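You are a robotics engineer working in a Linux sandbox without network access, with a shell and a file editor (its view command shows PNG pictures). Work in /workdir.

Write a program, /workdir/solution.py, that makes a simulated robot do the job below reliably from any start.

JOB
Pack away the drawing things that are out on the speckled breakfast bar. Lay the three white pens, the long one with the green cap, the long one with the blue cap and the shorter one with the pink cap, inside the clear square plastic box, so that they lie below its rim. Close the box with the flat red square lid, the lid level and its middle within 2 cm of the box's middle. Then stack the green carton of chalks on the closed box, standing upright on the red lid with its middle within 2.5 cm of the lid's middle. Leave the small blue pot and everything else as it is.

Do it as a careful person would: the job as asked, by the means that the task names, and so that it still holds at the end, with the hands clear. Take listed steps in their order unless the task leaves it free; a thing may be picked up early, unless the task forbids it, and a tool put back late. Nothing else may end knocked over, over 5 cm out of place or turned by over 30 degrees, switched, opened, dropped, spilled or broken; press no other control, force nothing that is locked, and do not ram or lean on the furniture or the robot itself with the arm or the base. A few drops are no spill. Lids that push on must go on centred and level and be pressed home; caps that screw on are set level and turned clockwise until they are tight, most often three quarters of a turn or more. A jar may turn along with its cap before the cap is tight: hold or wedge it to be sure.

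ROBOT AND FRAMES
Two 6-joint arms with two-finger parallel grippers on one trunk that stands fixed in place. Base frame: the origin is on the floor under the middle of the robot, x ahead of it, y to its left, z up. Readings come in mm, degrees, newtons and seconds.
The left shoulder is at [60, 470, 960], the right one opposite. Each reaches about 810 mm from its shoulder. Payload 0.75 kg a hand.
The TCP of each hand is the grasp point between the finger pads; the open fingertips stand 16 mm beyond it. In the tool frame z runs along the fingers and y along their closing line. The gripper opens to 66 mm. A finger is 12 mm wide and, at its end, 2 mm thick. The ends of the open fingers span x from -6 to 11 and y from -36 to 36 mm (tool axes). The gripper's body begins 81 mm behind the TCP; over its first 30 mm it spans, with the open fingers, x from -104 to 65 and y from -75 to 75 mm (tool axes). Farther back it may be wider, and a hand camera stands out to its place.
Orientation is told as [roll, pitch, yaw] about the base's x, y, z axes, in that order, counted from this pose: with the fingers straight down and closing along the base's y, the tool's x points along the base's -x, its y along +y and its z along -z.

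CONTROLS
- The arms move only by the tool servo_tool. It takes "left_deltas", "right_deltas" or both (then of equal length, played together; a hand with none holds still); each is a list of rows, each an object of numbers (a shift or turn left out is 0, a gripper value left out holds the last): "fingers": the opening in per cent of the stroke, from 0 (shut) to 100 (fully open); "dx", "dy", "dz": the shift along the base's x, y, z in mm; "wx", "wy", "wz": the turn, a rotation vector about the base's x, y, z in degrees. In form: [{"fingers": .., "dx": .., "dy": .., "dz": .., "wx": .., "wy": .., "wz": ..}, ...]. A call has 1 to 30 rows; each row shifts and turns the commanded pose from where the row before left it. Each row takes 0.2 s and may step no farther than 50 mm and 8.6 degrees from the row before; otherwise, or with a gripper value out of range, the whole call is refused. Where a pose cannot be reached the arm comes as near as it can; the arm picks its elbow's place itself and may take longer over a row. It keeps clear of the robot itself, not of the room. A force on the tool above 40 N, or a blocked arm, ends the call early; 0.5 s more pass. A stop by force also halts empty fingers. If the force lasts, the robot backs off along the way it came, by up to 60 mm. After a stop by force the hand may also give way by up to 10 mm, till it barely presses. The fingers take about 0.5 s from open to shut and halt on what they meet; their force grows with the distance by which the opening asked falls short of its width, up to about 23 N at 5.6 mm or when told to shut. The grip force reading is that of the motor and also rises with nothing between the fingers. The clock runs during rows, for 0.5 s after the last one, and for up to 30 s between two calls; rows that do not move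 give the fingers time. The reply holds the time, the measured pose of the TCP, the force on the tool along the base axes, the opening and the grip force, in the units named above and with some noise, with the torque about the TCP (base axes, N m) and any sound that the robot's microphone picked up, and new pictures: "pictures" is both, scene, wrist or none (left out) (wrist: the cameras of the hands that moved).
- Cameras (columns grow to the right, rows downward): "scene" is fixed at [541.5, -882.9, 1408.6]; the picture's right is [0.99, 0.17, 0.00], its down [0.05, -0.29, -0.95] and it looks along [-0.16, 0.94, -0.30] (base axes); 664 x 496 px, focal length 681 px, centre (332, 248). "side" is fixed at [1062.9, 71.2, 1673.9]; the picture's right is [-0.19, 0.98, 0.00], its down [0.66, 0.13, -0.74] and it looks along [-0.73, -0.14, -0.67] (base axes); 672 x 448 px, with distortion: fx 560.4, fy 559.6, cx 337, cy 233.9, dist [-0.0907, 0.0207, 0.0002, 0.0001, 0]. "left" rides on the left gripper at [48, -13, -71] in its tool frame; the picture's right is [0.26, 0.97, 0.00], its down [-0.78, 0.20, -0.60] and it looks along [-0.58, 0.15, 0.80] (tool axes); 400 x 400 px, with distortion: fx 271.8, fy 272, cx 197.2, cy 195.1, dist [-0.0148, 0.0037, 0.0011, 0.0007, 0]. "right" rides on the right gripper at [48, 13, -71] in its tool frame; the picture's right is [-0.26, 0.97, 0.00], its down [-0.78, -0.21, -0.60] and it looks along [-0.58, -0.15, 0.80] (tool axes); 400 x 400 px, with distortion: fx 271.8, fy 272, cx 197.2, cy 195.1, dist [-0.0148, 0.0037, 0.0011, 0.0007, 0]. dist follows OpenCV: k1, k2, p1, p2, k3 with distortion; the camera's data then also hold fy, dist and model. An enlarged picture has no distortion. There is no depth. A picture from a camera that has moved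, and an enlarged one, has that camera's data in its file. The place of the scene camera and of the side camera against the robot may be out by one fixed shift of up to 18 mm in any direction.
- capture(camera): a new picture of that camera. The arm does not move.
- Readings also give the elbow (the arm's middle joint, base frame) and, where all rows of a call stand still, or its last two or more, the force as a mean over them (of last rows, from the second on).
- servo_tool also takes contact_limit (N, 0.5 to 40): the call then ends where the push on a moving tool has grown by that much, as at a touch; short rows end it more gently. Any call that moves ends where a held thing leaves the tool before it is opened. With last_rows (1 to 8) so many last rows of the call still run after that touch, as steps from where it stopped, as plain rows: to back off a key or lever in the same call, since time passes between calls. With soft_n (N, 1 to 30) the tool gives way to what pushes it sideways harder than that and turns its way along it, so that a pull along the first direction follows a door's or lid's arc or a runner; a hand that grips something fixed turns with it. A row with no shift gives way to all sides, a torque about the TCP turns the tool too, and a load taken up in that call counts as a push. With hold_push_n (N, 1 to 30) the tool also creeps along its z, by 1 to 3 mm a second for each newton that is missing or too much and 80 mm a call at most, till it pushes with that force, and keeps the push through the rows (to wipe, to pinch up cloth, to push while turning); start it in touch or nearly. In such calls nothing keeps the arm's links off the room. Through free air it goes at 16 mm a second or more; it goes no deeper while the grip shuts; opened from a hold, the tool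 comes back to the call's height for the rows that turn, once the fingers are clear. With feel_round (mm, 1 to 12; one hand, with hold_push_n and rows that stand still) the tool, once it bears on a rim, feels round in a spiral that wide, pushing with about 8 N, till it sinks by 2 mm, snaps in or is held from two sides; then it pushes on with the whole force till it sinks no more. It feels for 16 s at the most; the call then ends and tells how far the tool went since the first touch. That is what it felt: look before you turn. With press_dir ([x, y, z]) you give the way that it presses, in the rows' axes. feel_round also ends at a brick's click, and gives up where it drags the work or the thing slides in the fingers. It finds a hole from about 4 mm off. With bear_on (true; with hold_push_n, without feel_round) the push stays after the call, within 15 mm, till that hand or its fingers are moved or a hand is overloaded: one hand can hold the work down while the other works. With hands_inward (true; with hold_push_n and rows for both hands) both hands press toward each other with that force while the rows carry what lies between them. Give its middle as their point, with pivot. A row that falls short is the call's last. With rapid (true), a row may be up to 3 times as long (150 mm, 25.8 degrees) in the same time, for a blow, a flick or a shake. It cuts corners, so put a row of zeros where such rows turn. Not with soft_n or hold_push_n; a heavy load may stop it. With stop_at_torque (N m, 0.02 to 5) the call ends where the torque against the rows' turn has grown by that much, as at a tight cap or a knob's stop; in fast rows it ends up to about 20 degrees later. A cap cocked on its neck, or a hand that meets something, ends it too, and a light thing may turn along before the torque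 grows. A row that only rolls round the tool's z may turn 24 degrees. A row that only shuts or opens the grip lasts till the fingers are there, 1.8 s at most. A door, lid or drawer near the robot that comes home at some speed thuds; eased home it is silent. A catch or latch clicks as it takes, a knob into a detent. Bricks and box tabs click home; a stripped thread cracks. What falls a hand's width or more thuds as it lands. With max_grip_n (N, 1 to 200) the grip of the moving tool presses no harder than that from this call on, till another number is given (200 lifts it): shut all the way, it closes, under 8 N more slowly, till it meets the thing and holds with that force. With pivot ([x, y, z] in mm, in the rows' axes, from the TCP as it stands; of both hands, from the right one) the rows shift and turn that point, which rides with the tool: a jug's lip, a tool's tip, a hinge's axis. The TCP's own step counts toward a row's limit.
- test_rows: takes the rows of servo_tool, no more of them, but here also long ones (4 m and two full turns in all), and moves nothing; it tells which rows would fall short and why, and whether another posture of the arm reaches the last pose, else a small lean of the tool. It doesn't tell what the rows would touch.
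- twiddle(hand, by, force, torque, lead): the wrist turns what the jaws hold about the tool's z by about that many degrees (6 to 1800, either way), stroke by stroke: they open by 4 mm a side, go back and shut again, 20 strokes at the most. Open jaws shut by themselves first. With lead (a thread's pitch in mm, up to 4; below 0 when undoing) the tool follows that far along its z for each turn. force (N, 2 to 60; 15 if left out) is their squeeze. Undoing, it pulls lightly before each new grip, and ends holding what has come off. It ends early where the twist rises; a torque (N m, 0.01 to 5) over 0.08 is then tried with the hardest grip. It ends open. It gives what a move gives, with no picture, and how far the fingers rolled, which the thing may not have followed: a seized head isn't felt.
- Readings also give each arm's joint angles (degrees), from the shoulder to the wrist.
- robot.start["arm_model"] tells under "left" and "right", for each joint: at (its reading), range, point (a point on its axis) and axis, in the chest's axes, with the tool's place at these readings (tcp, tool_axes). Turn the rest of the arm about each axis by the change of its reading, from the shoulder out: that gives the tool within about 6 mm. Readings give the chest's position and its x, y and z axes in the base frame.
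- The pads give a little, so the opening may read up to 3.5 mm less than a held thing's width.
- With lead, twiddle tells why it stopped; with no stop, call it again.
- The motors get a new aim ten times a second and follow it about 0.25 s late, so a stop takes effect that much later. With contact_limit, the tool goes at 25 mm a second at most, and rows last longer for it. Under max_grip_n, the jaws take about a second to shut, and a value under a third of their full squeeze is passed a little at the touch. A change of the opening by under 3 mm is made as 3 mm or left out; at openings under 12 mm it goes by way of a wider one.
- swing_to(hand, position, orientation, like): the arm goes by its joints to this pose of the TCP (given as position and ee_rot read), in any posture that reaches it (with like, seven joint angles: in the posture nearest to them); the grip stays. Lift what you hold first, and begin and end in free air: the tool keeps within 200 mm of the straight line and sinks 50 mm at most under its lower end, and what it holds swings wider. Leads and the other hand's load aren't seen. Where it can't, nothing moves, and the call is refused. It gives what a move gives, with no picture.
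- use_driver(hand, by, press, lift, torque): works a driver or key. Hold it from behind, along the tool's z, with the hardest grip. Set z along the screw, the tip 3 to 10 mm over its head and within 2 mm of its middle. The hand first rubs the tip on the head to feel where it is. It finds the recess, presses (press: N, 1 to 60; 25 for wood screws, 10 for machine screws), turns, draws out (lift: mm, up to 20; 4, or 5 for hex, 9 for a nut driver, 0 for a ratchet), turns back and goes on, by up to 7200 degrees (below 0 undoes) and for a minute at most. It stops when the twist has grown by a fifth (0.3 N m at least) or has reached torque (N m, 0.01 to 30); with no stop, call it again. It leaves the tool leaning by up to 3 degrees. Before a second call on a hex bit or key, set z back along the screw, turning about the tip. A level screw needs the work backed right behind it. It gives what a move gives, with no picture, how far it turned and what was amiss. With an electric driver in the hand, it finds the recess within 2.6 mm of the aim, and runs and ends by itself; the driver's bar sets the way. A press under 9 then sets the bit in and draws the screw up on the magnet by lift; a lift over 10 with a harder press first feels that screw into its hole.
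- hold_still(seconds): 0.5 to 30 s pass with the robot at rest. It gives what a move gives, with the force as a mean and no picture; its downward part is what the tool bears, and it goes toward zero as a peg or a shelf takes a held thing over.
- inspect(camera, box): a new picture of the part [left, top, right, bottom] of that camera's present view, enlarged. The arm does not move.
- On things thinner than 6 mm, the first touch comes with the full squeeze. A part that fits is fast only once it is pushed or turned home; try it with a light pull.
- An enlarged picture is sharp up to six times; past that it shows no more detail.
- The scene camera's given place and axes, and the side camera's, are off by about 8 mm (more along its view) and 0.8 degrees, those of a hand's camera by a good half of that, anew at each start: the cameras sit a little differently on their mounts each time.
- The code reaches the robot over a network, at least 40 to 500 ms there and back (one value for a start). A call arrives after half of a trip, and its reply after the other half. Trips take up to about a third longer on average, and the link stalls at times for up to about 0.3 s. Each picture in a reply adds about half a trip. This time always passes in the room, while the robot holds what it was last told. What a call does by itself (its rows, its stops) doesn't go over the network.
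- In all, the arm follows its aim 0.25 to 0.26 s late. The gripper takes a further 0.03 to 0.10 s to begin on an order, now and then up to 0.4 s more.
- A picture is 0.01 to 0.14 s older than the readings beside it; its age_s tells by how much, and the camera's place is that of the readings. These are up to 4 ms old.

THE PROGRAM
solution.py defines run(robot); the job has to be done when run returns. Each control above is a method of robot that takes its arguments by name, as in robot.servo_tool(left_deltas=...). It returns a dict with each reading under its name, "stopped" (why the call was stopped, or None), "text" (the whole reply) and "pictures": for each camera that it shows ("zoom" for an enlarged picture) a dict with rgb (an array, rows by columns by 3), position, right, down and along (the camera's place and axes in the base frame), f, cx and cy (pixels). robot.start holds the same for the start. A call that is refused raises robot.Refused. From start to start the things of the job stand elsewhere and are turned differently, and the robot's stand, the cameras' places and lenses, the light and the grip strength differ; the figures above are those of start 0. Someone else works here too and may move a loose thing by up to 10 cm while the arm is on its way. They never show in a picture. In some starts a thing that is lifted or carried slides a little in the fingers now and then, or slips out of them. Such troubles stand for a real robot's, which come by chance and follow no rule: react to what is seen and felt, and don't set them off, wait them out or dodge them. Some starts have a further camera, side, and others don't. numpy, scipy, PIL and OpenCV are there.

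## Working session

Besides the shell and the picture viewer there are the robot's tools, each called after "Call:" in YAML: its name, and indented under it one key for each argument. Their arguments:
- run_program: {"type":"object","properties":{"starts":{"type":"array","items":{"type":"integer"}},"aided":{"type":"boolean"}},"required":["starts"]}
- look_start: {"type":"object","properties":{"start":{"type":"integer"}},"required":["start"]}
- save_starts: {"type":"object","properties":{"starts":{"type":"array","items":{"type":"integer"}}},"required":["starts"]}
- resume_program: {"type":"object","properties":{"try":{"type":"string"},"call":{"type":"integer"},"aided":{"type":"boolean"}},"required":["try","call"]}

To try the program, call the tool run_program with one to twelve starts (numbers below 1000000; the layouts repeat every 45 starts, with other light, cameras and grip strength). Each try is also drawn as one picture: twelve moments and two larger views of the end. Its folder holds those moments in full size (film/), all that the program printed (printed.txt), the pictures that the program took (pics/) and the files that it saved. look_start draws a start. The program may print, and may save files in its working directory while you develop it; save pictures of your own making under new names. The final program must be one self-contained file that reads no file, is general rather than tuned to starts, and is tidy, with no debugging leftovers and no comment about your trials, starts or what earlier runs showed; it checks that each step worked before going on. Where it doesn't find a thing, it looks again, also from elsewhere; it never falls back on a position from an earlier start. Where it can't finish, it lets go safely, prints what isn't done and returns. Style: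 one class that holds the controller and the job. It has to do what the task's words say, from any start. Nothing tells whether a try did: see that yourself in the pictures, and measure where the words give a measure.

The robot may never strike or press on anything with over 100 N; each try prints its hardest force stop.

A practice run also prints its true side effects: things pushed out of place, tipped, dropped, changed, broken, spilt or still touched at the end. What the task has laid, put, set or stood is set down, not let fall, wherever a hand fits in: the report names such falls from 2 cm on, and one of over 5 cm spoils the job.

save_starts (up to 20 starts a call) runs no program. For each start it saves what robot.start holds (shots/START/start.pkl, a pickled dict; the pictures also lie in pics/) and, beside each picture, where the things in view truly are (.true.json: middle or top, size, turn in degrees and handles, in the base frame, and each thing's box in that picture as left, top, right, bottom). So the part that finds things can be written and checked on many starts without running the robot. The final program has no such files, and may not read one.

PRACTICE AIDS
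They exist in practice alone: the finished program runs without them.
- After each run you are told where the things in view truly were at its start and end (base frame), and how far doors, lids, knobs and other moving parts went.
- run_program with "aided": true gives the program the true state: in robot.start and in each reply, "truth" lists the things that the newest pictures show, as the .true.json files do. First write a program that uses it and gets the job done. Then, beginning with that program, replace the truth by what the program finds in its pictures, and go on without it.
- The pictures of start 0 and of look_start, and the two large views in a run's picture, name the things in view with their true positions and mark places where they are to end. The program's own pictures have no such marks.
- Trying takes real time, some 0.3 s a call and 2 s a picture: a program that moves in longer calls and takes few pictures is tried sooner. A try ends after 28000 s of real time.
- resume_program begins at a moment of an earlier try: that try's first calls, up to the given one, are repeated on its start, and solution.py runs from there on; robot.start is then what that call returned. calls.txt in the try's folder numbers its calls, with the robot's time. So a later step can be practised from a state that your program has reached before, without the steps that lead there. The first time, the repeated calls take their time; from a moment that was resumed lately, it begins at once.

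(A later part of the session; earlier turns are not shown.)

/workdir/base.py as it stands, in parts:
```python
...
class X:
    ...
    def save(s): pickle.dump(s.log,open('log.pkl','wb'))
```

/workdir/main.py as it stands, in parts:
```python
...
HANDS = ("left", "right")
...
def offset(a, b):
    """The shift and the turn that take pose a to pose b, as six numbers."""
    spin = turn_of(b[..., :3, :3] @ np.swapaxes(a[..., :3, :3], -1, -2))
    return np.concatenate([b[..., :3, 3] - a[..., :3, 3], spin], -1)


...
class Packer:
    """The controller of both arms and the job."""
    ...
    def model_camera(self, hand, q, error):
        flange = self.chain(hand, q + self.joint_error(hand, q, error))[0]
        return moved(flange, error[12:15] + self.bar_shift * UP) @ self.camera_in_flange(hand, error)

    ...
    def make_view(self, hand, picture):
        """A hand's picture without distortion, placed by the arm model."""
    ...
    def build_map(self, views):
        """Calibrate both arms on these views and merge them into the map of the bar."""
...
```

```bash
cd /workdir; cat src/b_kin.py
```

```text
    # ------------------------------------------------------------------ kinematics

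    def chain(self, hand, q):
        """The tool's pose as read, and a point on and the axis of every joint."""
        q, m = np.asarray(q, float), MIRROR[hand]
        waist = about(2, m * q[..., 0])
        upper = waist @ about(1, q[..., 1])
        fore = upper @ about(1, q[..., 2] - 90)
        bent = fore @ about(0, m * q[..., 3]) @ about(1, q[..., 4])
        flange = bent @ about(0, m * q[..., 5])
        elbow = self.shoulder[hand] + upper @ [ELBOW_OFFSET, 0, UPPER_ARM]
        wrist = elbow + FOREARM * fore[..., 0]
        shoulder = np.broadcast_to(self.shoulder[hand], elbow.shape)
        points = np.stack([shoulder, shoulder, elbow, wrist, wrist, wrist], -2)
        axes = np.stack([m * waist[..., 2], upper[..., 1], fore[..., 1], m * fore[..., 0],
                         bent[..., 1], m * flange[..., 0]], -2)
        return pose(wrist + WRIST * flange[..., 0], flange @ TOOL_IN_FLANGE), points, axes

    def inverse(self, hand, t):
        """Joint angles with the wrist bent forward; out of reach, the elbow comes out below 0."""
        m, upper = MIRROR[hand], np.hypot(UPPER_ARM, ELBOW_OFFSET)
        w = t[..., :3, 3] - WRIST * t[..., :3, 2] - self.shoulder[hand]
        far = np.linalg.norm(w, axis=-1)
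        azimuth = np.degrees(np.arctan2(w[..., 1], w[..., 0]))
        rise = np.degrees(np.arcsin(w[..., 2] / far))
        above, below = (np.degrees(np.arccos(np.clip((a * a + far * far - b * b) / (2 * a * far), -1, 1)))
                        for a, b in ((upper, FOREARM), (FOREARM, upper)))
        shoulder = np.degrees(np.arctan2(UPPER_ARM, ELBOW_OFFSET)) - rise - above
        elbow = 90 - shoulder - rise + below
        fore = about(2, azimuth) @ about(1, shoulder + elbow - 90)
        r = np.swapaxes(fore, -1, -2) @ t[..., :3, :3] @ TOOL_IN_FLANGE.T
        wrist = np.degrees([np.arctan2(r[..., 1, 0], -r[..., 2, 0]), np.arccos(np.clip(r[..., 0, 0], -1, 1)),
                            np.arctan2(r[..., 0, 1], r[..., 0, 2])])
        elbow = np.where(far < upper + FOREARM, elbow, -1.0)
        return np.stack([m * azimuth, shoulder, elbow, m * wrist[0], wrist[1], m * wrist[2]], -1)

    def joint_error(self, hand, q, error):
        """How far the joints truly are from their readings: an offset, and sag under weight."""
        t, points, axes = self.chain(hand, q)
        elbow, wrist = points[..., 2, :], points[..., 3, :]
        links = ((0.3 * points[..., 0, :] + 0.7 * elbow, 0.8, 2), ((elbow + wrist) / 2, 0.75, 3),
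                 (wrist + 80 * t[..., :3, 2] - 10 * t[..., :3, 0], 0.75, 6))
        torque = np.zeros(np.shape(q))
        for centre, mass, n in links:
            moment = np.cross(centre[..., None, :] - points[..., :n, :], -9.81e-3 * mass * UP)
            torque[..., :n] += np.sum(moment * axes[..., :n, :], -1)
        return error[:6] + error[6:12] * torque

    def camera_in_flange(self, hand, error):
        return moved(self.given_mount[hand], error[15:18], error[18:21])

    def model_camera(self, hand, q, error):
        flange = self.chain(hand, q + self.joint_error(hand, q, error))[0]
        return moved(flange, error[12:15] + self.bar_shift * UP) @ self.camera_in_flange(hand, error)

    def local_drift(self, hand, q):
        """What the hand's last picture added to the arm model; it fades away from there."""
        if self.drift[hand] is None:
            return np.zeros(np.shape(q))
        at, drift = self.drift[hand]
        return drift * np.exp(-np.sum(((q - at) * JOINT_COST / 35) ** 2, -1))[..., None]

    def tool_at(self, hand, q):
        """Where the fingers truly are at these joint readings."""
        tool = self.model_camera(hand, q, self.arm_error[hand]) @ np.linalg.inv(self.mount[hand])
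        drift = self.local_drift(hand, q)
        return moved(tool, drift[..., :3], drift[..., 3:])

    def joints_for(self, hand, tool):
        """The joint readings at which the fingers truly are at this pose."""
        error = self.arm_error[hand]
        to_flange = self.mount[hand] @ np.linalg.inv(self.camera_in_flange(hand, error))
        q = self.inverse(hand, tool) - error[:6]
        for _ in range(2):
            drift = self.local_drift(hand, q)
            flange = moved(tool, -drift[..., :3], -drift[..., 3:]) @ to_flange
            true = self.inverse(hand, moved(flange, -error[12:15] - self.bar_shift * UP))
            q = true - self.joint_error(hand, q, error)
        return q

    @staticmethod
    def leeway(q):
        """Degrees left to the nearest end of the joints' working ranges."""
        return np.minimum(q - JOINT_LOW, JOINT_HIGH - q).min(-1)

    def read_pose(self, hand):
        rotation = Rotation.from_euler("xyz", self.reading[hand + "_ee_rot"], degrees=True).as_matrix()
        return pose(self.reading[hand + "_position"], rotation @ TOOL_DOWN)

    def joints(self, hand):
        coarse = np.delete(np.array(self.reading[hand + "_joint angles"], float), 2)
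        fine = self.inverse(hand, self.read_pose(hand))
        return fine if np.abs(fine - coarse).max() < 0.6 else coarse

    def tool(self, hand):
        return self.tool_at(hand, self.joints(hand))

    def gap(self, hand):
        return float(self.reading[hand + "_finger_gap"])

    # ------------------------------------------------------------------ clearance

    @staticmethod
    def finger_points(gap, side, depths):
        """Points round one finger at these depths (0 is its tip, 1 its widest part)."""
        s, across, outer = grid(depths, [0, 0.5, 1], [0, 1]).T
        x = (-4 - 19 * s) * (1 - across) + (9 + 22 * s) * across
        return np.c_[x, side * (gap / 2 + outer * (2 + 28 * s)), TIP - 71 * s]

    def hand_points(self, hand, gap):
        """Balls (x, y, z, radius) in the tool's frame that cover the hand."""
        fingers = np.vstack([self.finger_points(gap, side, np.linspace(0, 1, 8)) for side in (-1, 1)])
        parts = [(fingers, (TIP - fingers[:, 2]) / 40),
                 (grid([-22, 0, 22], [-gap / 2 - 30, gap / 2 + 30], [-68]), 2),
                 (grid([-17, 17], np.linspace(-70, 70, 9), [-87, -100]), 8),
                 (np.array([[53, 14 * MIRROR[hand], -76], [35, 14 * MIRROR[hand], -82]]), 16),
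                 (grid([-93, -70], [-11, 11], [-103, -122]), 18),
                 (grid([-35, 0], [0], [-125, -160]), 36)]
        return np.vstack([np.c_[points, np.broadcast_to(radius, len(points))] for points, radius in parts])

    def solids(self):
        """Name -> pose and half sizes of the blocks that the arms keep out of."""
        blocks = {"bar": (pose([self.edge + 600, 0, BAR - 300]), [600, 1500, 300]),
                  "stand": (pose([-40, 0, 735]), [190, 650, 100]),
                  "mast": (pose([-195, 0, 1200]), [45, 45, 400])}
        for name, thing in self.things.items():
            if not any(held and held.name == name for held in self.held.values()):
                blocks[name] = (thing.pose, thing.half)
        return blocks

    @staticmethod
    def block_distance(points, t, half):
        d = np.abs((points - t[:3, 3]) @ t[:3, :3]) - half
        return np.sqrt(np.sum(np.maximum(d, 0) ** 2, -1)) + np.minimum(d.max(-1), 0)

    @staticmethod
    def rod_distance(points, a, b):
        along, rel = (b - a)[..., None, :], points - a[..., None, :]
        s = np.clip(np.sum(rel * along, -1) / np.sum(along * along, -1), 0, 1)
        return np.linalg.norm(rel - s[..., None] * along, axis=-1)

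    def rods(self, hand):
        """Ends and radius of the rods that cover an arm as it stands."""
        q, t = self.joints(hand), self.tool(hand)
        points = self.chain(hand, q)[1]
        ends = carry(t, np.array([[0, -60, -85], [0, 60, -85], [0, 0, -110], [-85, 0, -112],
                                  [0, 0, -70], [0, 0, -15], [50, 0, -76.0]]))
        return [(points[0] - 100 * UP, points[0], 80), (points[0], points[2], 65), (points[2], points[3], 45),
                (points[3], ends[2], 45), (ends[0], ends[1], 36), (ends[2], ends[3], 38),
                (ends[4], ends[5], self.gap(hand) / 2 + 15), (ends[2], ends[6], 22)]

    def clearance(self, hand, q, gap=None, skip=(), low=False, load=True, alone=False):
        """The least distance of the arm and its load from everything else, per row of joints.

        With low, the fingertips may come down to the bar and into the box.
        """
        q = np.atleast_2d(q)
        tool, joints = self.tool_at(hand, q), self.chain(hand, q)[1]
        balls = self.hand_points(hand, self.gap(hand) if gap is None else gap)
        if load and self.held[hand]:
            held = self.held[hand]
            points = carry(held.pose, grid(*(np.linspace(-h, h, 2 + int(h / 14)) for h in held.half)))
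            balls = np.vstack([balls, np.c_[points, np.zeros(len(points))]])
        own = carry(tool, balls[:, :3])
        shoulder, elbow, wrist = joints[:, 0], joints[:, 2], joints[:, 3]
        to_self = np.minimum.reduce([self.rod_distance(own, shoulder - 90 * UP, shoulder - 60 * UP) - 85,
                                     self.rod_distance(own, shoulder, elbow) - 45])
        to_forearm = self.rod_distance(own, elbow, 0.3 * elbow + 0.7 * wrist) - 22
        least = (np.minimum(to_self, 3 * to_forearm - 2 * balls[:, 3]) - balls[:, 3]).min(-1)
        s = np.linspace(0, 1, 7)[:, None]
        links = [elbow[:, None] * (1 - s) + end[:, None] * s for end in (wrist, (shoulder + elbow) / 2)]
        points = np.concatenate([own] + links, 1).astype(np.float32)
        radius = np.r_[balls[:, 3], np.full(2 * len(s), 42.0)]
        for name, (t, half) in self.solids().items():
            if name in skip:
                continue
            d = self.block_distance(points, t, half) - radius
            if name == "bar" and low:
                d[:, :len(balls)] += 30 * (balls[:, 2] > -25)
            least = np.minimum(least, d.min(-1))
        if not alone:
            for a, b, size in self.rods(OTHER[hand]):
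                least = np.minimum(least, (self.rod_distance(points, a, b) - size - radius).min(-1))
        return least

    # ------------------------------------------------------------------ motion

    def call(self, control, **arguments):
        try:
            reply = getattr(self.robot, control)(**arguments)
        except self.robot.Refused as refusal:
            raise Trouble(f"{control} was refused: {refusal}") from refusal
        self.reading.update(reply)
        return reply

    def send(self, hand, poses, **options):
        """Command a list of poses, one a row; False where the arm stopped or fell short."""
        for first in range(0, len(poses), 30):
            part = np.array([self.command[hand], *poses[first:first + 30]])
            rows = [dict(zip(("dx", "dy", "dz", "wx", "wy", "wz"), map(float, step)))
                    for step in offset(part[:-1], part[1:])]
            reply = self.call("servo_tool", **{hand + "_deltas": rows}, **options)
            self.command[hand] = part[-1]
            if reply["stopped"] or "out of reach" in reply["text"]:
                self.command[hand] = self.read_pose(hand)
                return False
        return True

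    def follow(self, hand, path, step=30.0, trim=False):
        """Go through joint readings, leading each joint by what its friction holds back."""
        path = np.vstack([self.joints(hand), path])
        fine = np.vstack([np.linspace(a, b, 8, endpoint=False) for a, b in zip(path, path[1:])] + [path[-1]])
        tools = self.chain(hand, fine)[0]
        moves = offset(tools[:-1], tools[1:])
        effort = np.maximum.reduce([np.linalg.norm(moves[:, :3], axis=1) / step,
                                    np.linalg.norm(moves[:, 3:], axis=1) / min(6.5, step / 3.5),
                                    np.abs(np.diff(fine, axis=0)).max(1) / 7]) + 1e-9
        total = np.r_[0, np.cumsum(effort)]
        rows = int(np.ceil(total[-1]))
        ease = [0.4, 0.7] if rows > 3 else []
        marks = np.cumsum([0, *ease, *np.ones(rows - len(ease) // 2), *ease[::-1]])
        qs = np.stack([np.interp(marks * total[-1] / marks[-1], total, joint) for joint in fine.T], -1)
        lag = np.clip(qs[0] - self.inverse(hand, self.command[hand]), -3, 3)
        rising, falling = self.lag[hand]
        if trim:
            rising, falling = np.minimum(rising, lag), np.maximum(falling, lag)
        aims = []
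        for a, b in zip(qs, qs[1:]):
            most = np.minimum(5 * np.abs(b - a), 1.7)
            lag = lag + np.clip(np.where(b > a, rising, falling) - lag, -most, most)
            aims.append(b - lag)
        poses, last = [], self.command[hand]
        for t in self.chain(hand, np.array(aims))[0]:
            move = offset(last, t)
            n = int(max(np.linalg.norm(move[:3]) / 48, np.linalg.norm(move[3:]) / 8.3)) + 1
            poses += [moved(last, move[:3] * k / n, move[3:] * k / n) for k in range(1, n + 1)]
            last = t
        if not self.send(hand, poses + [last]):
            raise Trouble(f"the {hand} arm was stopped on its way")
        if len(qs) > 4:
            seen, run = self.joints(hand) - aims[-1], qs[-1] - qs[-4]
            for row, went in zip(self.lag[hand], (run > 0.8, run < -0.8)):
                row[went] += 0.3 * np.clip(seen - row, -0.6, 0.6)[went]

    def settle(self, hand, tool, within=1.2, tries=6):
        """Trim the joints till the fingers are at this pose; returns the distance that is left."""
        for attempt in range(tries + 1):
            miss = offset(self.tool(hand), tool)
            left = max(np.linalg.norm(miss[:3]), 1.3 * np.linalg.norm(miss[3:]))
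            if left < within * (1 + 0.1 * attempt) or attempt == tries:
                return left
            self.follow(hand, self.joints_for(hand, tool), step=10, trim=True)

    def line(self, hand, start, end, spacing=12.0):
        """Joint readings along a straight move of the tool."""
        move = offset(start, end)
        n = int(max(np.linalg.norm(move[:3]), 3 * np.linalg.norm(move[3:])) / spacing) + 1
        s = np.linspace(0, 1, n + 1)[1:, None]
        return self.joints_for(hand, moved(start, s * move[:3], s * move[3:]))

    def slide(self, hand, tool, step=15.0):
        """Move the tool straight to a pose."""
        path = self.line(hand, self.tool(hand), tool)
        jumps = np.abs(np.diff(np.vstack([self.joints(hand), path]), axis=0))
        if self.leeway(path).min() < -5 or jumps.max() > 40:
            raise Trouble(f"the {hand} arm cannot move straight to there")
        self.follow(hand, path, step)

    def route(self, hand, goal, margin, gap=None):
        """Corners of a free way through joint space, or None."""
        start = self.joints(hand)
        ends = np.minimum(self.clearance(hand, [start, goal], gap), margin)
        tips = self.tool_at(hand, np.array([start, goal]))

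        def free(corners):
            for a, b in zip(corners, corners[1:]):
                q = np.linspace(a, b, int(np.abs((b - a) * JOINT_COST).max() / 2.5) + 2)
                away = np.linalg.norm(self.tool_at(hand, q)[:, None, :3, 3] - tips[:, :3, 3], axis=-1)
                need = np.minimum(margin, (ends - 2 + 0.15 * away).min(-1))
                if np.any(self.clearance(hand, q, gap) < need):
                    return False
            return True

        if free([start, goal]):
            return [goal]
        shifts = self.random.uniform([-130, -60, 0], [20, 60, 190], (150, 1, 3))
        shifts[:60, :, :2] *= 0.15
        share = self.random.uniform(0, 0.4, (150, 2, 1)) * [[1], [-1]] + [[0], [1]]
        share[::3] = [[0], [1]]
        base = start + share * (goal - start)
        vias = self.joints_for(hand, moved(self.tool_at(hand, base.reshape(-1, 6)),
                                           np.repeat(shifts, 2, 1).reshape(-1, 3))).reshape(-1, 2, 6)
        vias = np.clip(vias, np.minimum(JOINT_LOW + 2, base), np.maximum(JOINT_HIGH - 2, base))
        home = self.rest_joints(hand)
        vias = np.concatenate([vias, [[(1 - a) * start + a * home, (1 - b) * goal + b * home]
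                                      for a, b in grid([0.3, 0.6, 1], [0.3, 0.6, 1])]])
        vias = vias[self.clearance(hand, vias.reshape(-1, 6), gap).reshape(-1, 2).min(-1) > margin]
        ways = [np.array([start, *via, goal]) for via in vias]
        ways.sort(key=lambda way: np.linalg.norm(np.diff(way, axis=0) * JOINT_COST, axis=1).sum())
        return next((way[1:] for way in ways if free(way)), None)

    def travel(self, hand, goal, margin=22.0, step=35.0):
        way = self.route(hand, goal, margin)
        if way is None:
            way = self.route(hand, goal, margin / 2)
        if way is None:
            raise Trouble(f"the {hand} arm has no free way")
        self.follow(hand, way, step)

    def rest_joints(self, hand):
        return np.array([25.0, -38.0, 102.0, 0.0, 105.0, 0.0])

    def rest(self, hand):
        if np.abs(self.joints(hand) - self.rest_joints(hand)).max() > 5:
            self.travel(hand, self.rest_joints(hand))

    def set_gap(self, hand, gap, force=None):
        options = {} if force is None else {"max_grip_n": force}
        rows = [{"fingers": float(np.clip(100 * gap / STROKE, 0, 100))}, {"dx": 0.0}]
        self.call("servo_tool", **{hand + "_deltas": rows}, **options)
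```

```bash
cd /workdir; cat src/c_map.py; cat src/z_tail.py; cat dev1.py; cat build.sh; cat lib.py
```

```text
    # ------------------------------------------------------------------ pictures and the map

    @staticmethod
    def camera_pose(picture):
        axes = np.array([picture["right"], picture["down"], picture["along"]], float).T
        return pose(picture["position"], Rotation.from_matrix(axes).as_matrix())

    def make_view(self, hand, picture):
        """A hand's picture without distortion, placed by the arm model."""
        lens = np.array([[picture["f"], 0, picture["cx"]], [0, picture.get("fy", picture["f"]), picture["cy"]],
                         [0, 0, 1]], float)
        rgb = np.ascontiguousarray(picture["rgb"], np.uint8)
        if "dist" in picture:
            maps = cv2.initUndistortRectifyMap(lens, np.array(picture["dist"], float), None, lens,
                                               rgb.shape[1::-1], cv2.CV_32FC1)
            rgb = cv2.remap(rgb, *maps, cv2.INTER_CUBIC, borderMode=cv2.BORDER_REPLICATE)
        view = Record(hand=hand, rgb=rgb, lens=lens, q=self.joints(hand), gap=self.gap(hand), placed=False)
        view.pose = self.tool_at(hand, view.q) @ self.mount[hand]
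        view.open = self.open_part(view)
        return view

    def open_part(self, view):
        """Where the picture is not covered by its own fingers."""
        covered = np.zeros(view.rgb.shape[:2], np.uint8)
        eye = Record(pose=self.mount[view.hand], lens=view.lens)
        for side in (-1, 1):
            pixels = self.project(eye, self.finger_points(view.gap, side, [0, 0.5, 0.9]))
            cv2.fillConvexPoly(covered, cv2.convexHull(np.int32(np.clip(pixels, -3000, 3000))), 1)
        return shrink(covered == 0, 7)

    @staticmethod
    def project(view, points):
        c = (points - view.pose[:3, 3]) @ view.pose[:3, :3]
        return (c @ view.lens.T)[..., :2] / np.maximum(c[..., 2:], 1.0)

    @staticmethod
    def pixel_rates(view, points):
        """How the points' pixels change with a shift of the points (n x 2 x 3)."""
        c = (points - view.pose[:3, 3]) @ view.pose[:3, :3]
        rates = view.lens[:2, :2] @ (np.eye(2, 3) - c[:, :2, None] / c[:, 2:, None] * UP) / c[:, 2:, None]
        return rates @ view.pose[:3, :3].T

    @staticmethod
    def pose_rates(rates, points, origin):
        """Rates against a shift of points, widened by those against a turn about an origin."""
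        return np.concatenate([rates, np.radians(np.cross((points - origin)[:, None], rates))], -1)

    @staticmethod
    def cast(view, pixels, height=BAR):
        """Where the rays through these pixels meet a level plane."""
        rays = np.c_[pixels, np.ones(len(pixels))] @ np.linalg.inv(view.lens).T @ view.pose[:3, :3].T
        return view.pose[:3, 3] + rays * (height - view.pose[2, 3]) / np.minimum(rays[:, 2:], -1e-3)

    @staticmethod
    def map_points(cells, height=BAR):
        return np.c_[cells + MAP_ORIGIN, np.full(len(cells), height)]

    def from_above(self, view, image, height=BAR):
        """An image of the view's size, laid onto the map's grid at this height."""
        plane = np.c_[[0, 1, 0], [1, 0, 0], np.r_[MAP_ORIGIN, height] - view.pose[:3, 3]]
        return cv2.warpPerspective(image, view.lens @ view.pose[:3, :3].T @ plane, MAP_SHAPE[::-1],
                                   flags=cv2.INTER_LINEAR | cv2.WARP_INVERSE_MAP)

    def sharpness(self, view, height=BAR):
        """Per pixel, how many pixels cover a mm of a level plane there; 0 where it isn't seen."""
        rows, columns = np.indices(view.rgb.shape[:2], np.float32)
        down = -view.pose[2, :3] @ np.linalg.inv(view.lens)
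        dip = np.maximum(down[0] * columns + down[1] * rows + down[2], 0)
        return (view.lens[0, 0] * dip ** 1.5 / max(view.pose[2, 3] - height, 1.0)).astype(np.float32)

    def speckles(self, view):
        """The view's fine pattern on the map's grid, and how far to trust it in each cell."""
        grey = view.rgb.astype(np.float32).mean(-1)
        usable = shrink(view.open & (blur(grey, 2.5) > 45), 5)
        usable[:2], usable[-2:], usable[:, :2], usable[:, -2:] = False, False, False, False
        trust = self.from_above(view, self.sharpness(view) * usable)
        seen = shrink(trust > 0.36, 5).astype(np.float32)
        grey = blur(self.from_above(view, grey), 0.9)
        mean = blur(grey * seen, 4) / (blur(seen, 4) + 1e-3)
        pattern = np.clip((grey - mean) / (mean + 10), -0.3, 0.3) * seen
        lively = shrink(cv2.blur(np.abs(pattern), (11, 11)) > 0.018, 7)
        return Record(pattern=pattern, trust=np.minimum(trust, 1.3) * seen * lively)

    def match(self, a, b, radius, most=70):
        """Cells of pattern a and the cells of pattern b that show the same speckles."""
        both = shrink((a.trust > 0) & (b.trust > 0), 2 * PATCH - 7)
        rim = PATCH + radius + 1
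        cells = rim + np.argwhere(both[rim:-rim:5, rim:-rim:5]) * 5
        if len(cells) < 30:
            return np.zeros((0, 2)), np.zeros((0, 2))
        spacing = max(10.0, np.sqrt(25 * len(cells) / most) * 1.15)
        cells = self.random.permutation(cells)
        cells = cells[np.unique(cells // spacing, axis=0, return_index=True)[1]]
        pairs = []
        for r, c in cells:
            patch = a.pattern[r - PATCH:r + PATCH + 1, c - PATCH:c + PATCH + 1]
            score = cv2.matchTemplate(b.pattern[r - rim:r + rim + 1, c - rim:c + rim + 1] + self.grain(rim),
                                      patch, cv2.TM_CCOEFF_NORMED)
            _, best, _, (j, i) = cv2.minMaxLoc(score)
            if best > 0.5 and 0 < min(i, j) and max(i, j) < len(score) - 1:
                sides = score[[i - 1, i + 1], j], score[i, [j - 1, j + 1]]
                part = [(high - low) / (4 * best - 2 * low - 2 * high + 1e-9) for low, high in sides]
                pairs.append([r, c, r + i - radius - 1 + part[0], c + j - radius - 1 + part[1]])
        pairs = np.array(pairs, float).reshape(-1, 4)
        if len(pairs) >= 10:
            good = cv2.findHomography(pairs[:, :2], pairs[:, 2:], cv2.RANSAC, 1.2 + radius / 40)[1]
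            if good is not None and good.sum() >= 10:
                pairs = pairs[good[:, 0] > 0]
                return pairs[:, :2], pairs[:, 2:]
        return np.zeros((0, 2)), np.zeros((0, 2))

    @staticmethod
    def grain(rim):
        """A faint checkerboard, which keeps blank stretches from matching everything."""
        return (np.indices((2 * rim + 1,) * 2).sum(0) % 2 * 0.004).astype(np.float32)

    def tie_views(self, views, radius, same_hand=False):
        """Pixels of pairs of views that show the same spots of the bar."""
        patterns = [self.speckles(view) for view in views]
        coarse = np.array([p.trust[::10, ::10].ravel() > 0 for p in patterns], float)
        shared, pairs = coarse @ coarse.T, set()
        for i, view in enumerate(views):
            for hand in [view.hand] if same_hand else HANDS:
                near = [j for j in np.argsort(-shared[i]) if j != i and views[j].hand == hand]
                pairs |= {(min(i, j), max(i, j)) for j in near[:3]}
        ties = []
        for i, j in sorted(pairs):
            a, b = self.match(patterns[i], patterns[j], radius, 50)
            if len(a):
                ties.append((i, j, self.project(views[i], self.map_points(a)),
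                             self.project(views[j], self.map_points(b))))
        return ties

    def adjust(self, views, ties):
        """Fit the views' poses and the arms' errors together to the tied pixels."""
        n = 6 * len(views)
        spread = np.r_[[2.5] * 6, 0.01, 0.12, 0.15, 0.8, 0.8, 0.3, [2.0] * 3, [6.0] * 3, [1.0] * 3]
        spread = np.r_[spread, spread, 15.0]
        for _ in range(8):
            normal, pull = np.zeros((n + 43, n + 43)), np.zeros(n + 43)

            def add(columns, rates, miss):
                normal[np.ix_(columns, columns)] += rates.T @ rates
                pull[columns] -= rates.T @ miss

            add(n + np.arange(43), np.diag(1 / spread),
                np.r_[self.arm_error["left"], self.arm_error["right"], self.bar_shift] / spread)
            for i, j, here, there in ties:
                a, b = views[i], views[j]
                spots = self.cast(a, here)
                rays, rates = spots - a.pose[:3, 3], self.pixel_rates(b, spots)
                sliding = rates @ (np.eye(3) - rays[:, :, None] / rays[:, 2:, None] * UP)
                rates = np.concatenate([self.pose_rates(sliding, spots, a.pose[:3, 3]),
                                        -self.pose_rates(rates, spots, b.pose[:3, 3])], -1)
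                miss = self.project(b, spots) - there
                size = np.linalg.norm(miss, axis=1, keepdims=True)
                weight = 1 / np.sqrt(0.3 + 0.6 * size * np.minimum(1, size / (np.median(size) + 0.1)) ** 2)
                add(np.r_[6 * i:6 * i + 6, 6 * j:6 * j + 6], (rates * weight[..., None]).reshape(-1, 12),
                    (miss * weight).ravel())
            for k, hand in enumerate(HANDS):
                own = [i for i, view in enumerate(views) if view.hand == hand]
                q, error = np.array([views[i].q for i in own]), self.arm_error[hand]
                model = self.model_camera(hand, q, error)
                rates = np.stack([offset(model, self.model_camera(hand, q, error + 0.01 * e)) / 0.01
                                  for e in np.eye(21)], -1)
                for i, t, rate in zip(own, model, rates):
                    miss = offset(t, views[i].pose)
                    weight = 1 / np.array([0.7] * 3 + [0.14] * 3)
                    weight /= np.sqrt(max(1.0, np.linalg.norm(miss * weight) / 6))
                    add(np.r_[6 * i:6 * i + 6, n + 21 * k:n + 21 * k + 21, n + 42],
                        np.c_[np.eye(6), -rate, -rate[:, 14]] * weight[:, None], miss * weight)
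            step = np.linalg.solve(normal, pull)
            for view, change in zip(views, step[:n].reshape(-1, 6)):
                view.pose = moved(view.pose, change[:3], change[3:])
            self.arm_error["left"] += step[n:n + 21]
            self.arm_error["right"] += step[n + 21:n + 42]
            self.bar_shift += step[-1]

    def build_map(self, views):
        """Calibrate both arms on these views and merge them into the map of the bar."""
        for radius, same_hand in ((45, True), (45, False), (5, False)):
            ties = self.tie_views(views, radius, same_hand)
            self.adjust(views, ties)
        total = weight = np.zeros(MAP_SHAPE, np.float32)
        for i, view in enumerate(views):
            view.placed = sum(len(tie[2]) for tie in ties if i in tie[:2]) >= 30
            if view.placed:
                seen = self.speckles(view)
                total, weight = total + seen.pattern * seen.trust ** 3, weight + seen.trust ** 3
        self.map = Record(pattern=total / (weight + 1e-4), trust=weight)

    def place_view(self, view):
        """Correct a view's pose against the map; says whether that worked."""
        expected, prior = view.pose, np.diag(1 / np.array([3.0] * 3 + [0.6] * 3) ** 2)
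        for radius in (24, 4):
            here, there = self.match(self.speckles(view), self.map, radius)
            if len(here) == 0:
                view.pose = expected
                return False
            pixels, spots = self.project(view, self.map_points(here)), self.map_points(there)
            for _ in range(5):
                rates = -self.pose_rates(self.pixel_rates(view, spots), spots, view.pose[:3, 3])
                miss = self.project(view, spots) - pixels
                scale = np.linalg.norm(rates[:, :, :3], axis=(1, 2))[:, None]
                weight = 1 / np.sqrt(0.3 + (0.3 * scale) ** 2 + 0.3 * np.linalg.norm(miss, axis=1, keepdims=True))
                rates, miss = (rates * weight[..., None]).reshape(-1, 6), (miss * weight).ravel()
                step = np.linalg.solve(rates.T @ rates + prior,
                                       -rates.T @ miss - prior @ offset(expected, view.pose))
                view.pose = moved(view.pose, step[:3], step[3:])
        view.matches = len(here)
        return True

    def snap(self, hand):
        """Take a hand's picture and, with the map, learn from it where the hand truly is."""
        view = self.make_view(hand, self.call("capture", camera=hand)["pictures"][hand])
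        if self.map is not None and self.place_view(view):
            view.placed = True
            to_tool = np.linalg.inv(self.mount[hand])
            model = self.model_camera(hand, view.q, self.arm_error[hand])
            self.drift[hand] = (view.q, offset(model @ to_tool, view.pose @ to_tool))
        return view

    def viewpoints(self, hand, target, distances, rises):
        """Joints of free poses in which the hand's camera looks at a point between its fingers."""
        far, rise, azimuth, roll = grid(distances, rises, np.arange(0, 360, 24), np.arange(0, 360, 30)).T
        axes = about(2, azimuth + 7 * rise) @ about(1, 90 + rise) @ about(2, roll)
        aim = unit(np.array([0.0, -0.08, 1.0]))
        tools = pose(target - far[:, None] * (axes @ aim), axes) @ np.linalg.inv(self.mount[hand])
        q = self.joints_for(hand, tools)
        q = q[(self.leeway(q) > 4) & (np.abs(q[:, 3]) < 75)]
        return q[self.clearance(hand, q, STROKE) > 25] if len(q) else q


def run(robot):
    Packer(robot).run()

import pickle, time
class Dev(Packer):
    def __init__(s, robot):
        super().__init__(robot); s.log=[('start',{},robot.start)]
    def call(s, control, **a):
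        r=super().call(control,**a); s.log.append((control,a,r))
        ex=[l for l in r['text'].split('\n') if ' hand ' in l]
        if ex or r.get('stopped'): print('!!',ex,r.get('stopped'))
        return r
    def follow(s,hand,path,*a,**k):
        super().follow(hand,path,*a,**k); q=np.atleast_2d(path)[-1]
        print('follow',hand,q,s.joints(hand)-q,offset(s.tool_at(hand,q),s.tool(hand))[:3])
    def run(s):
        np.set_printoptions(precision=1,suppress=True,linewidth=200)
        T=pickle.loads(bytes.fromhex(TRUTH))[tuple(s.robot.start['pictures']['scene']['position'])]
        lid=np.array(T['food box lid']['centre']); mid=np.array([lid[0]+10,lid[1]+210,BAR])
        s.things={'low':Record(pose=pose([700,0,1000]),half=np.array([450,900,100])),'far':Record(pose=pose([830,0,1200]),half=np.array([300,900,500])),
                  'side':Record(pose=pose([650,-780,1200]),half=np.array([300,380,300]))}
        try:
            for hand in sorted(HANDS,key=lambda h:abs(s.reading[h+'_position'][1])):
                s.rest(OTHER[hand]); used=[]
                for k,(dx,dy) in enumerate([(0,0),(0,-170),(140,-100),(160,60),(0,150),(-50,0),(60,0),(0,-100)]):
                    q=s.viewpoints(hand,mid+[dx,dy,0],[300,350,400],[40,55,70,85])
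                    if not len(q): print('none',hand,k); continue
                    cost=np.linalg.norm((q-s.joints(hand))*JOINT_COST,axis=1)*0.4
                    cam=s.tool_at(hand,q)@s.mount[hand]; cost=cost+60*(1+cam[:,2,2])
                    if used: cost-=np.minimum(np.linalg.norm((q[:,None]-np.array(used))*JOINT_COST,axis=2).min(1),45)
                    s.travel(hand,q[cost.argmin()]); used.append(s.joints(hand)); s.snap(hand)
                for g in (40,20):
                    s.set_gap(hand,g); s.snap(hand)
                s.set_gap(hand,66)
                t=s.tool(hand); s.settle(hand,moved(t,[-8,5,4]))
        finally: pickle.dump(s.log,open('log.pkl','wb'))
def run(robot): Dev(robot).run()
TRUTH='8004957f170000000000007d9428474080ec000000000047c08b97333333333347409602666666666687947d948c0c666f6f6420626f78206c6964947d94288c046e616d65948c0c666f6f6420626f78206c6964948c0663656e747265945d942847407c20000000000047c04900000000000047408e300000000000658c0473697a65945d942847406380000000000047406380000000000047402a000000000000658c03796177944700000000000000008c0474696c74944b008c0a666f6f745f746f705f7a945d942847408e00000000000047408e68000000000065757347407109999999999a474086d4cccccccccd474093c0000000000087947d9468037d94288c046e616d65948c0c666f6f6420626f78206c6964948c0663656e747265945d942847407900000000000047c05900000000000047408e300000000000658c0473697a65945d942847406380000000000047406380000000000047402a000000000000658c03796177944700000000000000008c0474696c74944b008c0a666f6f745f746f705f7a945d942847408e00000000000047408e680000000000657573474096f3999999999a474092dd999999999a474097d9999999999a87947d9468037d94288c046e616d65948c0c666f6f6420626f78206c6964948c0663656e747265945d942847407900000000000047c072c0000000000047408e300000000000658c0473697a65945d942847406380000000000047406380000000000047402a000000000000658c03796177944700000000000000008c0474696c74944b008c0a666f6f745f746f705f7a945d942847408e00000000000047408e680000000000657573474090f0cccccccccd47407bb9999999999a474095e2cccccccccd87947d9468037d94288c046e616d65948c0c666f6f6420626f78206c6964948c0663656e747265945d942847407900000000000047c075e0000000000047408e300000000000658c0473697a65945d942847406380000000000047406380000000000047402a000000000000658c03796177944700000000000000008c0474696c74944b008c0a666f6f745f746f705f7a945d942847408e00000000000047408e68000000000065757347408171999999999a47408998cccccccccd47409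6ce666666666687947d9468037d94288c046e616d65948c0c666f6f6420626f78206c6964948c0663656e747265945d942847407900000000000047c06f40000000000047408e300000000000658c0473697a65945d942847406380000000000047406380000000000047402a000000000000658c03796177944700000000000000008c0474696c74944b008c0a666f6f745f746f705f7a945d942847408e00000000000047408e68000000000065757347407dc6666666666647408ad8000000000047409649999999999a87947d9468037d94288c046e616d65948c0c666f6f6420626f78206c6964948c0663656e747265945d942847407c20000000000047c072c0000000000047408e300000000000658c0473697a65945d942847406380000000000047406380000000000047402a000000000000658c03796177944700000000000000008c0474696c74944b008c0a666f6f745f746f705f7a945d942847408e00000000000047408e680000000000657573474072a9999999999a47c08966666666666647409398000000000087947d9468037d94288c046e616d65948c0c666f6f6420626f78206c6964948c0663656e747265945d942847407900000000000047c072c0000000000047408e300000000000658c0473697a65945d942847406380000000000047406380000000000047402a000000000000658c03796177944700000000000000008c0474696c74944b008c0a666f6f745f746f705f7a945d942847408e00000000000047408e68000000000065757347407739999999999a474091253333333333474096b4cccccccccd87947d9468037d94288c046e616d65948c0c666f6f6420626f78206c6964948c0663656e747265945d942847407c20000000000047c04900000000000047408e300000000000658c0473697a65945d942847406380000000000047406380000000000047402a000000000000658c03796177944700000000000000008c0474696c74944b008c0a666f6f745f746f705f7a945d942847408e00000000000047408e680000000000658c03626f78945d94284af7ffffff4b734b0c4b9765757347c06343333333333347c0908d999999999a4740946d333333333387947d9468037d94288c046e616d65948c0c666f6f6420626f78206c6964948c0663656e747265945d942847407c20000000000047c075e0000000000047408e300000000000658c0473697a65945d942847406380000000000047406380000000000047402a000000000000658c03796177944700000000000000008c0474696c74944b008c0a666f6f745f746f705f7a945d942847408e00000000000047408e680000000000657573474090153333333333474080ea6666666666474096e5333333333387947d9468037d94288c046e616d65948c0c666f6f6420626f78206c6964948c0663656e747265945d942847407900000000000047c072c0000000000047408e300000000000658c0473697a65945d942847406380000000000047406380000000000047402a000000000000658c03796177944700000000000000008c0474696c74944b008c0a666f6f745f746f705f7a945d942847408e00000000000047408e680000000000657573474012cccccccccccd474089b6666666666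647409438cccccccccd87947d9468037d94288c046e616d65948c0c666f6f6420626f78206c6964948c0663656e747265945d942847407900000000000047c072c0000000000047408e300000000000658c0473697a65945d942847406380000000000047406380000000000047402a000000000000658c03796177944700000000000000008c0474696c74944b008c0a666f6f745f746f705f7a945d942847408e00000000000047408e68000000000065757347407aa4cccccccccd4740882b333333333347409537333333333387947d9468037d94288c046e616d65948c0c666f6f6420626f78206c6964948c0663656e747265945d942847407c20000000000047c04900000000000047408e300000000000658c0473697a65945d942847406380000000000047406380000000000047402a000000000000658c03796177944700000000000000008c0474696c74944b008c0a666f6f745f746f705f7a945d942847408e00000000000047408e680000000000657573474083c9999999999a47408a24cccccccccd47409530cccccccccd87947d9468037d94288c046e616d65948c0c666f6f6420626f78206c6964948c0663656e747265945d942847407c20000000000047c075e0000000000047408e300000000000658c0473697a65945d942847406380000000000047406380000000000047402a000000000000658c03796177944700000000000000008c0474696c74944b008c0a666f6f745f746f705f7a945d942847408e00000000000047408e68000000000065757347406ed0000000000047c089fa666666666647409551333333333387947d9468037d94288c046e616d65948c0c666f6f6420626f78206c6964948c0663656e747265945d942847407900000000000047c075e0000000000047408e300000000000658c0473697a65945d942847406380000000000047406380000000000047402a000000000000658c03796177944700000000000000008c0474696c74944b008c0a666f6f745f746f705f7a945d942847408e00000000000047408e68000000000065757347408333333333333347408a6ccccccccccd474094b4cccccccccd87947d9468037d94288c046e616d65948c0c666f6f6420626f78206c6964948c0663656e747265945d942847407900000000000047c072c0000000000047408e300000000000658c0473697a65945d942847406380000000000047406380000000000047402a000000000000658c03796177944700000000000000008c0474696c74944b008c0a666f6f745f746f705f7a945d942847408e00000000000047408e680000000000657573474070c0000000000047c0891800000000004740941b999999999a87947d9468037d94288c046e616d65948c0c666f6f6420626f78206c6964948c0663656e747265945d942847407900000000000047c072c0000000000047408e300000000000658c0473697a65945d942847406380000000000047406380000000000047402a000000000000658c03796177944700000000000000008c0474696c74944b008c0a666f6f745f746f705f7a945d942847408e00000000000047408e68000000000065757347407b6ccccccccccd47408a0666666666664740946ccccccccccd87947d9468037d942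88c046e616d65948c0c666f6f6420626f78206c6964948c0663656e747265945d942847407900000000000047000000000000000047408e300000000000658c0473697a65945d942847406380000000000047406380000000000047402a000000000000658c03796177944700000000000000008c0474696c74944b008c0a666f6f745f746f705f7a945d942847408e00000000000047408e68000000000065757347407d90000000000047c08c0c0000000000474095bd999999999a87947d9468037d94288c046e616d65948c0c666f6f6420626f78206c6964948c0663656e747265945d942847407c20000000000047c04900000000000047408e300000000000658c0473697a65945d942847406380000000000047406380000000000047402a000000000000658c03796177944700000000000000008c0474696c74944b008c0a666f6f745f746f705f7a945d942847408e00000000000047408e680000000000658c03626f78945d94284af7ffffff4b674b1d4b856575734740746ccccccccccd47c08966666666666647409396000000000087947d9468037d94288c046e616d65948c0c666f6f6420626f78206c6964948c0663656e747265945d942847407900000000000047c072c0000000000047408e300000000000658c0473697a65945d942847406380000000000047406380000000000047402a000000000000658c03796177944700000000000000008c0474696c74944b008c0a666f6f745f746f705f7a945d942847408e00000000000047408e680000000000657573474071c80000000000474088440000000000474093bb999999999a87947d9468037d94288c046e616d65948c0c666f6f6420626f78206c6964948c0663656e747265945d942847407c20000000000047c04900000000000047408e300000000000658c0473697a65945d942847406380000000000047406380000000000047402a000000000000658c03796177944700000000000000008c0474696c74944b008c0a666f6f745f746f705f7a945d942847408e00000000000047408e680000000000658c03626f78945d94284af7ffffff4b694afcffffff4b8b65757347408551999999999a47408714000000000047409488cccccccccd87947d9468037d94288c046e616d65948c0c666f6f6420626f78206c6964948c0663656e747265945d942847407c20000000000047c04900000000000047408e300000000000658c0473697a65945d942847406380000000000047406380000000000047402a000000000000658c03796177944700000000000000008c0474696c74944b008c0a666f6f745f746f705f7a945d942847408e00000000000047408e680000000000658c03626f78945d94284af7ffffff4b544b184b73657573474090e5333333333347407f29999999999a4740967c000000000087947d9468037d94288c046e616d65948c0c666f6f6420626f78206c6964948c0663656e747265945d942847407900000000000047c072c0000000000047408e300000000000658c0473697a65945d942847406380000000000047406380000000000047402a000000000000658c03796177944700000000000000008c0474696c74944b008c0a666f6f745f746f705f7a945d942847408e00000000000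047408e68000000000065757347407a64cccccccccd47c086c33333333333474094c4000000000087947d9468037d94288c046e616d65948c0c666f6f6420626f78206c6964948c0663656e747265945d942847407c20000000000047c062c0000000000047408e300000000000658c0473697a65945d942847406380000000000047406380000000000047402a000000000000658c03796177944700000000000000008c0474696c74944b008c0a666f6f745f746f705f7a945d942847408e00000000000047408e68000000000065757347406feccccccccccd4740901b999999999a47409766cccccccccd87947d9468037d94288c046e616d65948c0c666f6f6420626f78206c6964948c0663656e747265945d942847407900000000000047c05900000000000047408e300000000000658c0473697a65945d942847406380000000000047406380000000000047402a000000000000658c03796177944700000000000000008c0474696c74944b008c0a666f6f745f746f705f7a945d942847408e00000000000047408e68000000000065757347408203333333333347408519999999999a4740954a666666666687947d9468037d94288c046e616d65948c0c666f6f6420626f78206c6964948c0663656e747265945d942847407900000000000047c05900000000000047408e300000000000658c0473697a65945d942847406380000000000047406380000000000047402a000000000000658c03796177944700000000000000008c0474696c74944b008c0a666f6f745f746f705f7a945d942847408e00000000000047408e680000000000657573474081e1999999999a47408ab8cccccccccd47409574cccccccccd87947d9468037d94288c046e616d65948c0c666f6f6420626f78206c6964948c0663656e747265945d942847407900000000000047c06900000000000047408e300000000000658c0473697a65945d942847406380000000000047406380000000000047402a000000000000658c03796177944700000000000000008c0474696c74944b008c0a666f6f745f746f705f7a945d942847408e00000000000047408e68000000000065757347407981999999999a47408c64cccccccccd4740937ecccccccccd87947d9468037d94288c046e616d65948c0c666f6f6420626f78206c6964948c0663656e747265945d942847407900000000000047c072c0000000000047408e300000000000658c0473697a65945d942847406380000000000047406380000000000047402a000000000000658c03796177944700000000000000008c0474696c74944b008c0a666f6f745f746f705f7a945d942847408e00000000000047408e68000000000065757347408d266666666666474084dd999999999a47409458000000000087947d9468037d94288c046e616d65948c0c666f6f6420626f78206c6964948c0663656e747265945d942847407900000000000047c075e0000000000047408e300000000000658c0473697a65945d942847406380000000000047406380000000000047402a000000000000658c03796177944700000000000000008c0474696c74944b008c0a666f6f745f746f705f7a945d942847408e00000000000047408e68000000000065757347408d2cccc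ccccccd47407f7ccccccccccd47409481999999999a87947d9468037d94288c046e616d65948c0c666f6f6420626f78206c6964948c0663656e747265945d942847407900000000000047c05900000000000047408e300000000000658c0473697a65945d942847406380000000000047406380000000000047402a000000000000658c03796177944700000000000000008c0474696c74944b008c0a666f6f745f746f705f7a945d942847408e00000000000047408e68000000000065757347408d7ccccccccccd474083ab333333333347409662000000000087947d9468037d94288c046e616d65948c0c666f6f6420626f78206c6964948c0663656e747265945d942847407900000000000047c072c0000000000047408e300000000000658c0473697a65945d942847406380000000000047406380000000000047402a000000000000658c03796177944700000000000000008c0474696c74944b008c0a666f6f745f746f705f7a945d942847408e00000000000047408e680000000000657573752e'
#!/bin/bash
# usage: build.sh [devfile]
cd /workdir; cat src/*.py > main.py; cp main.py solution.py
if [ -n "$1" ]; then cat $1 >> solution.py; fi
python3 -m py_compile solution.py
import pickle, json, glob, numpy as np
def truth(s):
    d={}
    for f in sorted(glob.glob(f'shots/{s}/pics/*.true.json')):
        for t in json.load(open(f))['things']:
            d.setdefault(t['name'],t)
    return d
def start(s): return pickle.load(open(f'shots/{s}/start.pkl','rb'))
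```

View /workdir/start0/pics/000_scene.png

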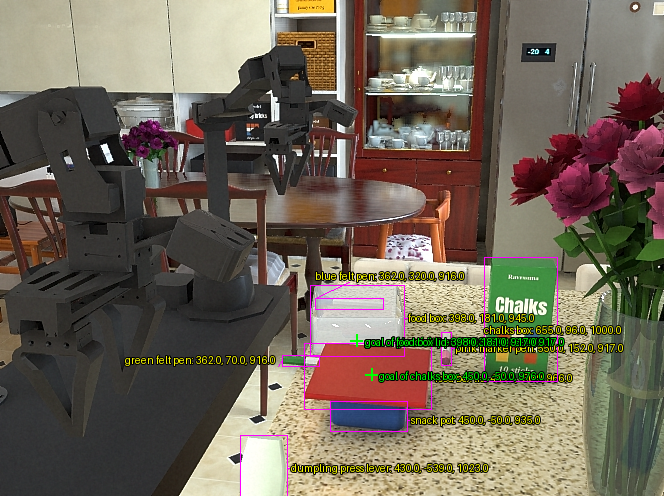

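```bash
cd /workdir; sed -i '/^TRUTH=/d' dev1.py; cat mont.py; cat > off.py <<'EOF'
# offline replay helpers
import pickle, numpy as np, importlib, time, cv2
import main as M
from main import *
from lib import truth
np.set_printoptions(precision=2,suppress=True,linewidth=200)
class FakeRobot:
    class Refused(Exception): pass
    def __init__(s,start): s.start=start
def load(path):
    log=pickle.load(open(path+'/log.pkl','rb'))
    p=Packer(FakeRobot(log[0][2])); views=[]
    for c,a,r in log[1:]:
        p.reading.update(r)
        if c=='capture' and a['camera'] in HANDS:
            views.append(p.make_view(a['camera'],r['pictures'][a['camera']]))
    return p,views,log
EOF
cat > t_map.py <<'EOF'
from off import *
import sys
from PIL import Image
for s in map(int,sys.argv[1:]):
    p,views,log=load(f'runs/006_start{s}')
    t=time.time(); V=[v for v in views if v.gap>60]; p.build_map(V); print(s,'time',time.time()-t,[v.placed for v in V])
    for h in HANDS: print(h,p.arm_error[h])
    print('shift',p.bar_shift)
    for v in V:
        print(v.hand,offset(p.model_camera(v.hand,v.q,p.arm_error[v.hand]),v.pose))
    Image.fromarray(np.uint8(np.clip(128+p.map.pattern*500,0,255))[::-1,::-1]).save(f'v/map{s}.png')
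    rows=[np.hstack([v.rgb for v in V[i:i+4]]) for i in range(0,len(V)-3,4)]
    Image.fromarray(np.vstack(rows)).save(f'v/views{s}.png')
EOF
./build.sh; python3 t_map.py 0
```

```text
import sys, cv2, numpy as np
def mont(files, cols, out, w=None, labels=None):
    ims=[cv2.imread(f) if isinstance(f,str) else f for f in files]
    if w: ims=[cv2.resize(i,(w,int(i.shape[0]*w/i.shape[1])),interpolation=cv2.INTER_AREA if w<i.shape[1] else cv2.INTER_CUBIC) for i in ims]
    H=max(i.shape[0] for i in ims); W=max(i.shape[1] for i in ims)
    rows=(len(ims)+cols-1)//cols
    M=np.zeros((rows*H,cols*W,3),np.uint8)
    for k,i in enumerate(ims):
        r,c=divmod(k,cols); M[r*H:r*H+i.shape[0],c*W:c*W+i.shape[1]]=i
        l=labels[k] if labels else (files[k][-26:] if isinstance(files[k],str) else str(k))
        cv2.putText(M,str(l),(c*W+3,r*H+14),0,0.45,(0,0,0),3); cv2.putText(M,str(l),(c*W+3,r*H+14),0,0.45,(0,255,255),1)
    cv2.imwrite(out,M)
if __name__=='__main__':
    mont(sys.argv[4:],int(sys.argv[1]),sys.argv[3],int(sys.argv[2]) or None)
0 time 5.9580605030059814 [True, True, True, True, True, True, True, True, True, True, True, True, True, True]
left [ -0.25  -0.01   0.12   0.73  -0.92  -3.17   0.     0.01  -0.    -0.06   0.06   0.03   0.07  -1.32   0.19 -11.7    3.27   5.2    0.14  -0.24   0.5 ]
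right [ 1.54  0.59 -0.33 -4.44 -0.34 -0.16  0.   -0.01 -0.01  0.15 -0.18 -0.   -0.07  1.32 -0.18  5.49  4.32 -1.51  0.42 -0.21 -0.09]
shift 0.1548472120183644
left [ 0.03  0.05 -0.15 -0.01 -0.01  0.01]
left [-0.14 -0.05  0.34  0.01 -0.05  0.01]
left [ 0.11 -0.07  0.19  0.04  0.03  0.05]
left [ 0.18 -0.18  0.2   0.01  0.05  0.11]
left [-0.04  0.02  0.06 -0.07 -0.02  0.  ]
left [-0.18  0.08 -0.05  0.03 -0.01 -0.  ]
left [ 0.13 -0.32 -0.33  0.07  0.02 -0.05]
left [-0.08  0.33 -0.24 -0.02 -0.04 -0.06]
right [ 0.18 -0.    0.21 -0.03  0.02 -0.01]
right [-0.44  0.07  0.   -0.04 -0.01  0.01]
right [ 0.07  0.24  0.48  0.01 -0.01 -0.08]
right [ 0.11 -0.17 -0.14  0.01 -0.01  0.06]
right [ 0.31 -0.03 -0.34 -0.02 -0.02 -0.02]
right [-0.23  0.06 -0.23  0.04 -0.01  0.02]
```

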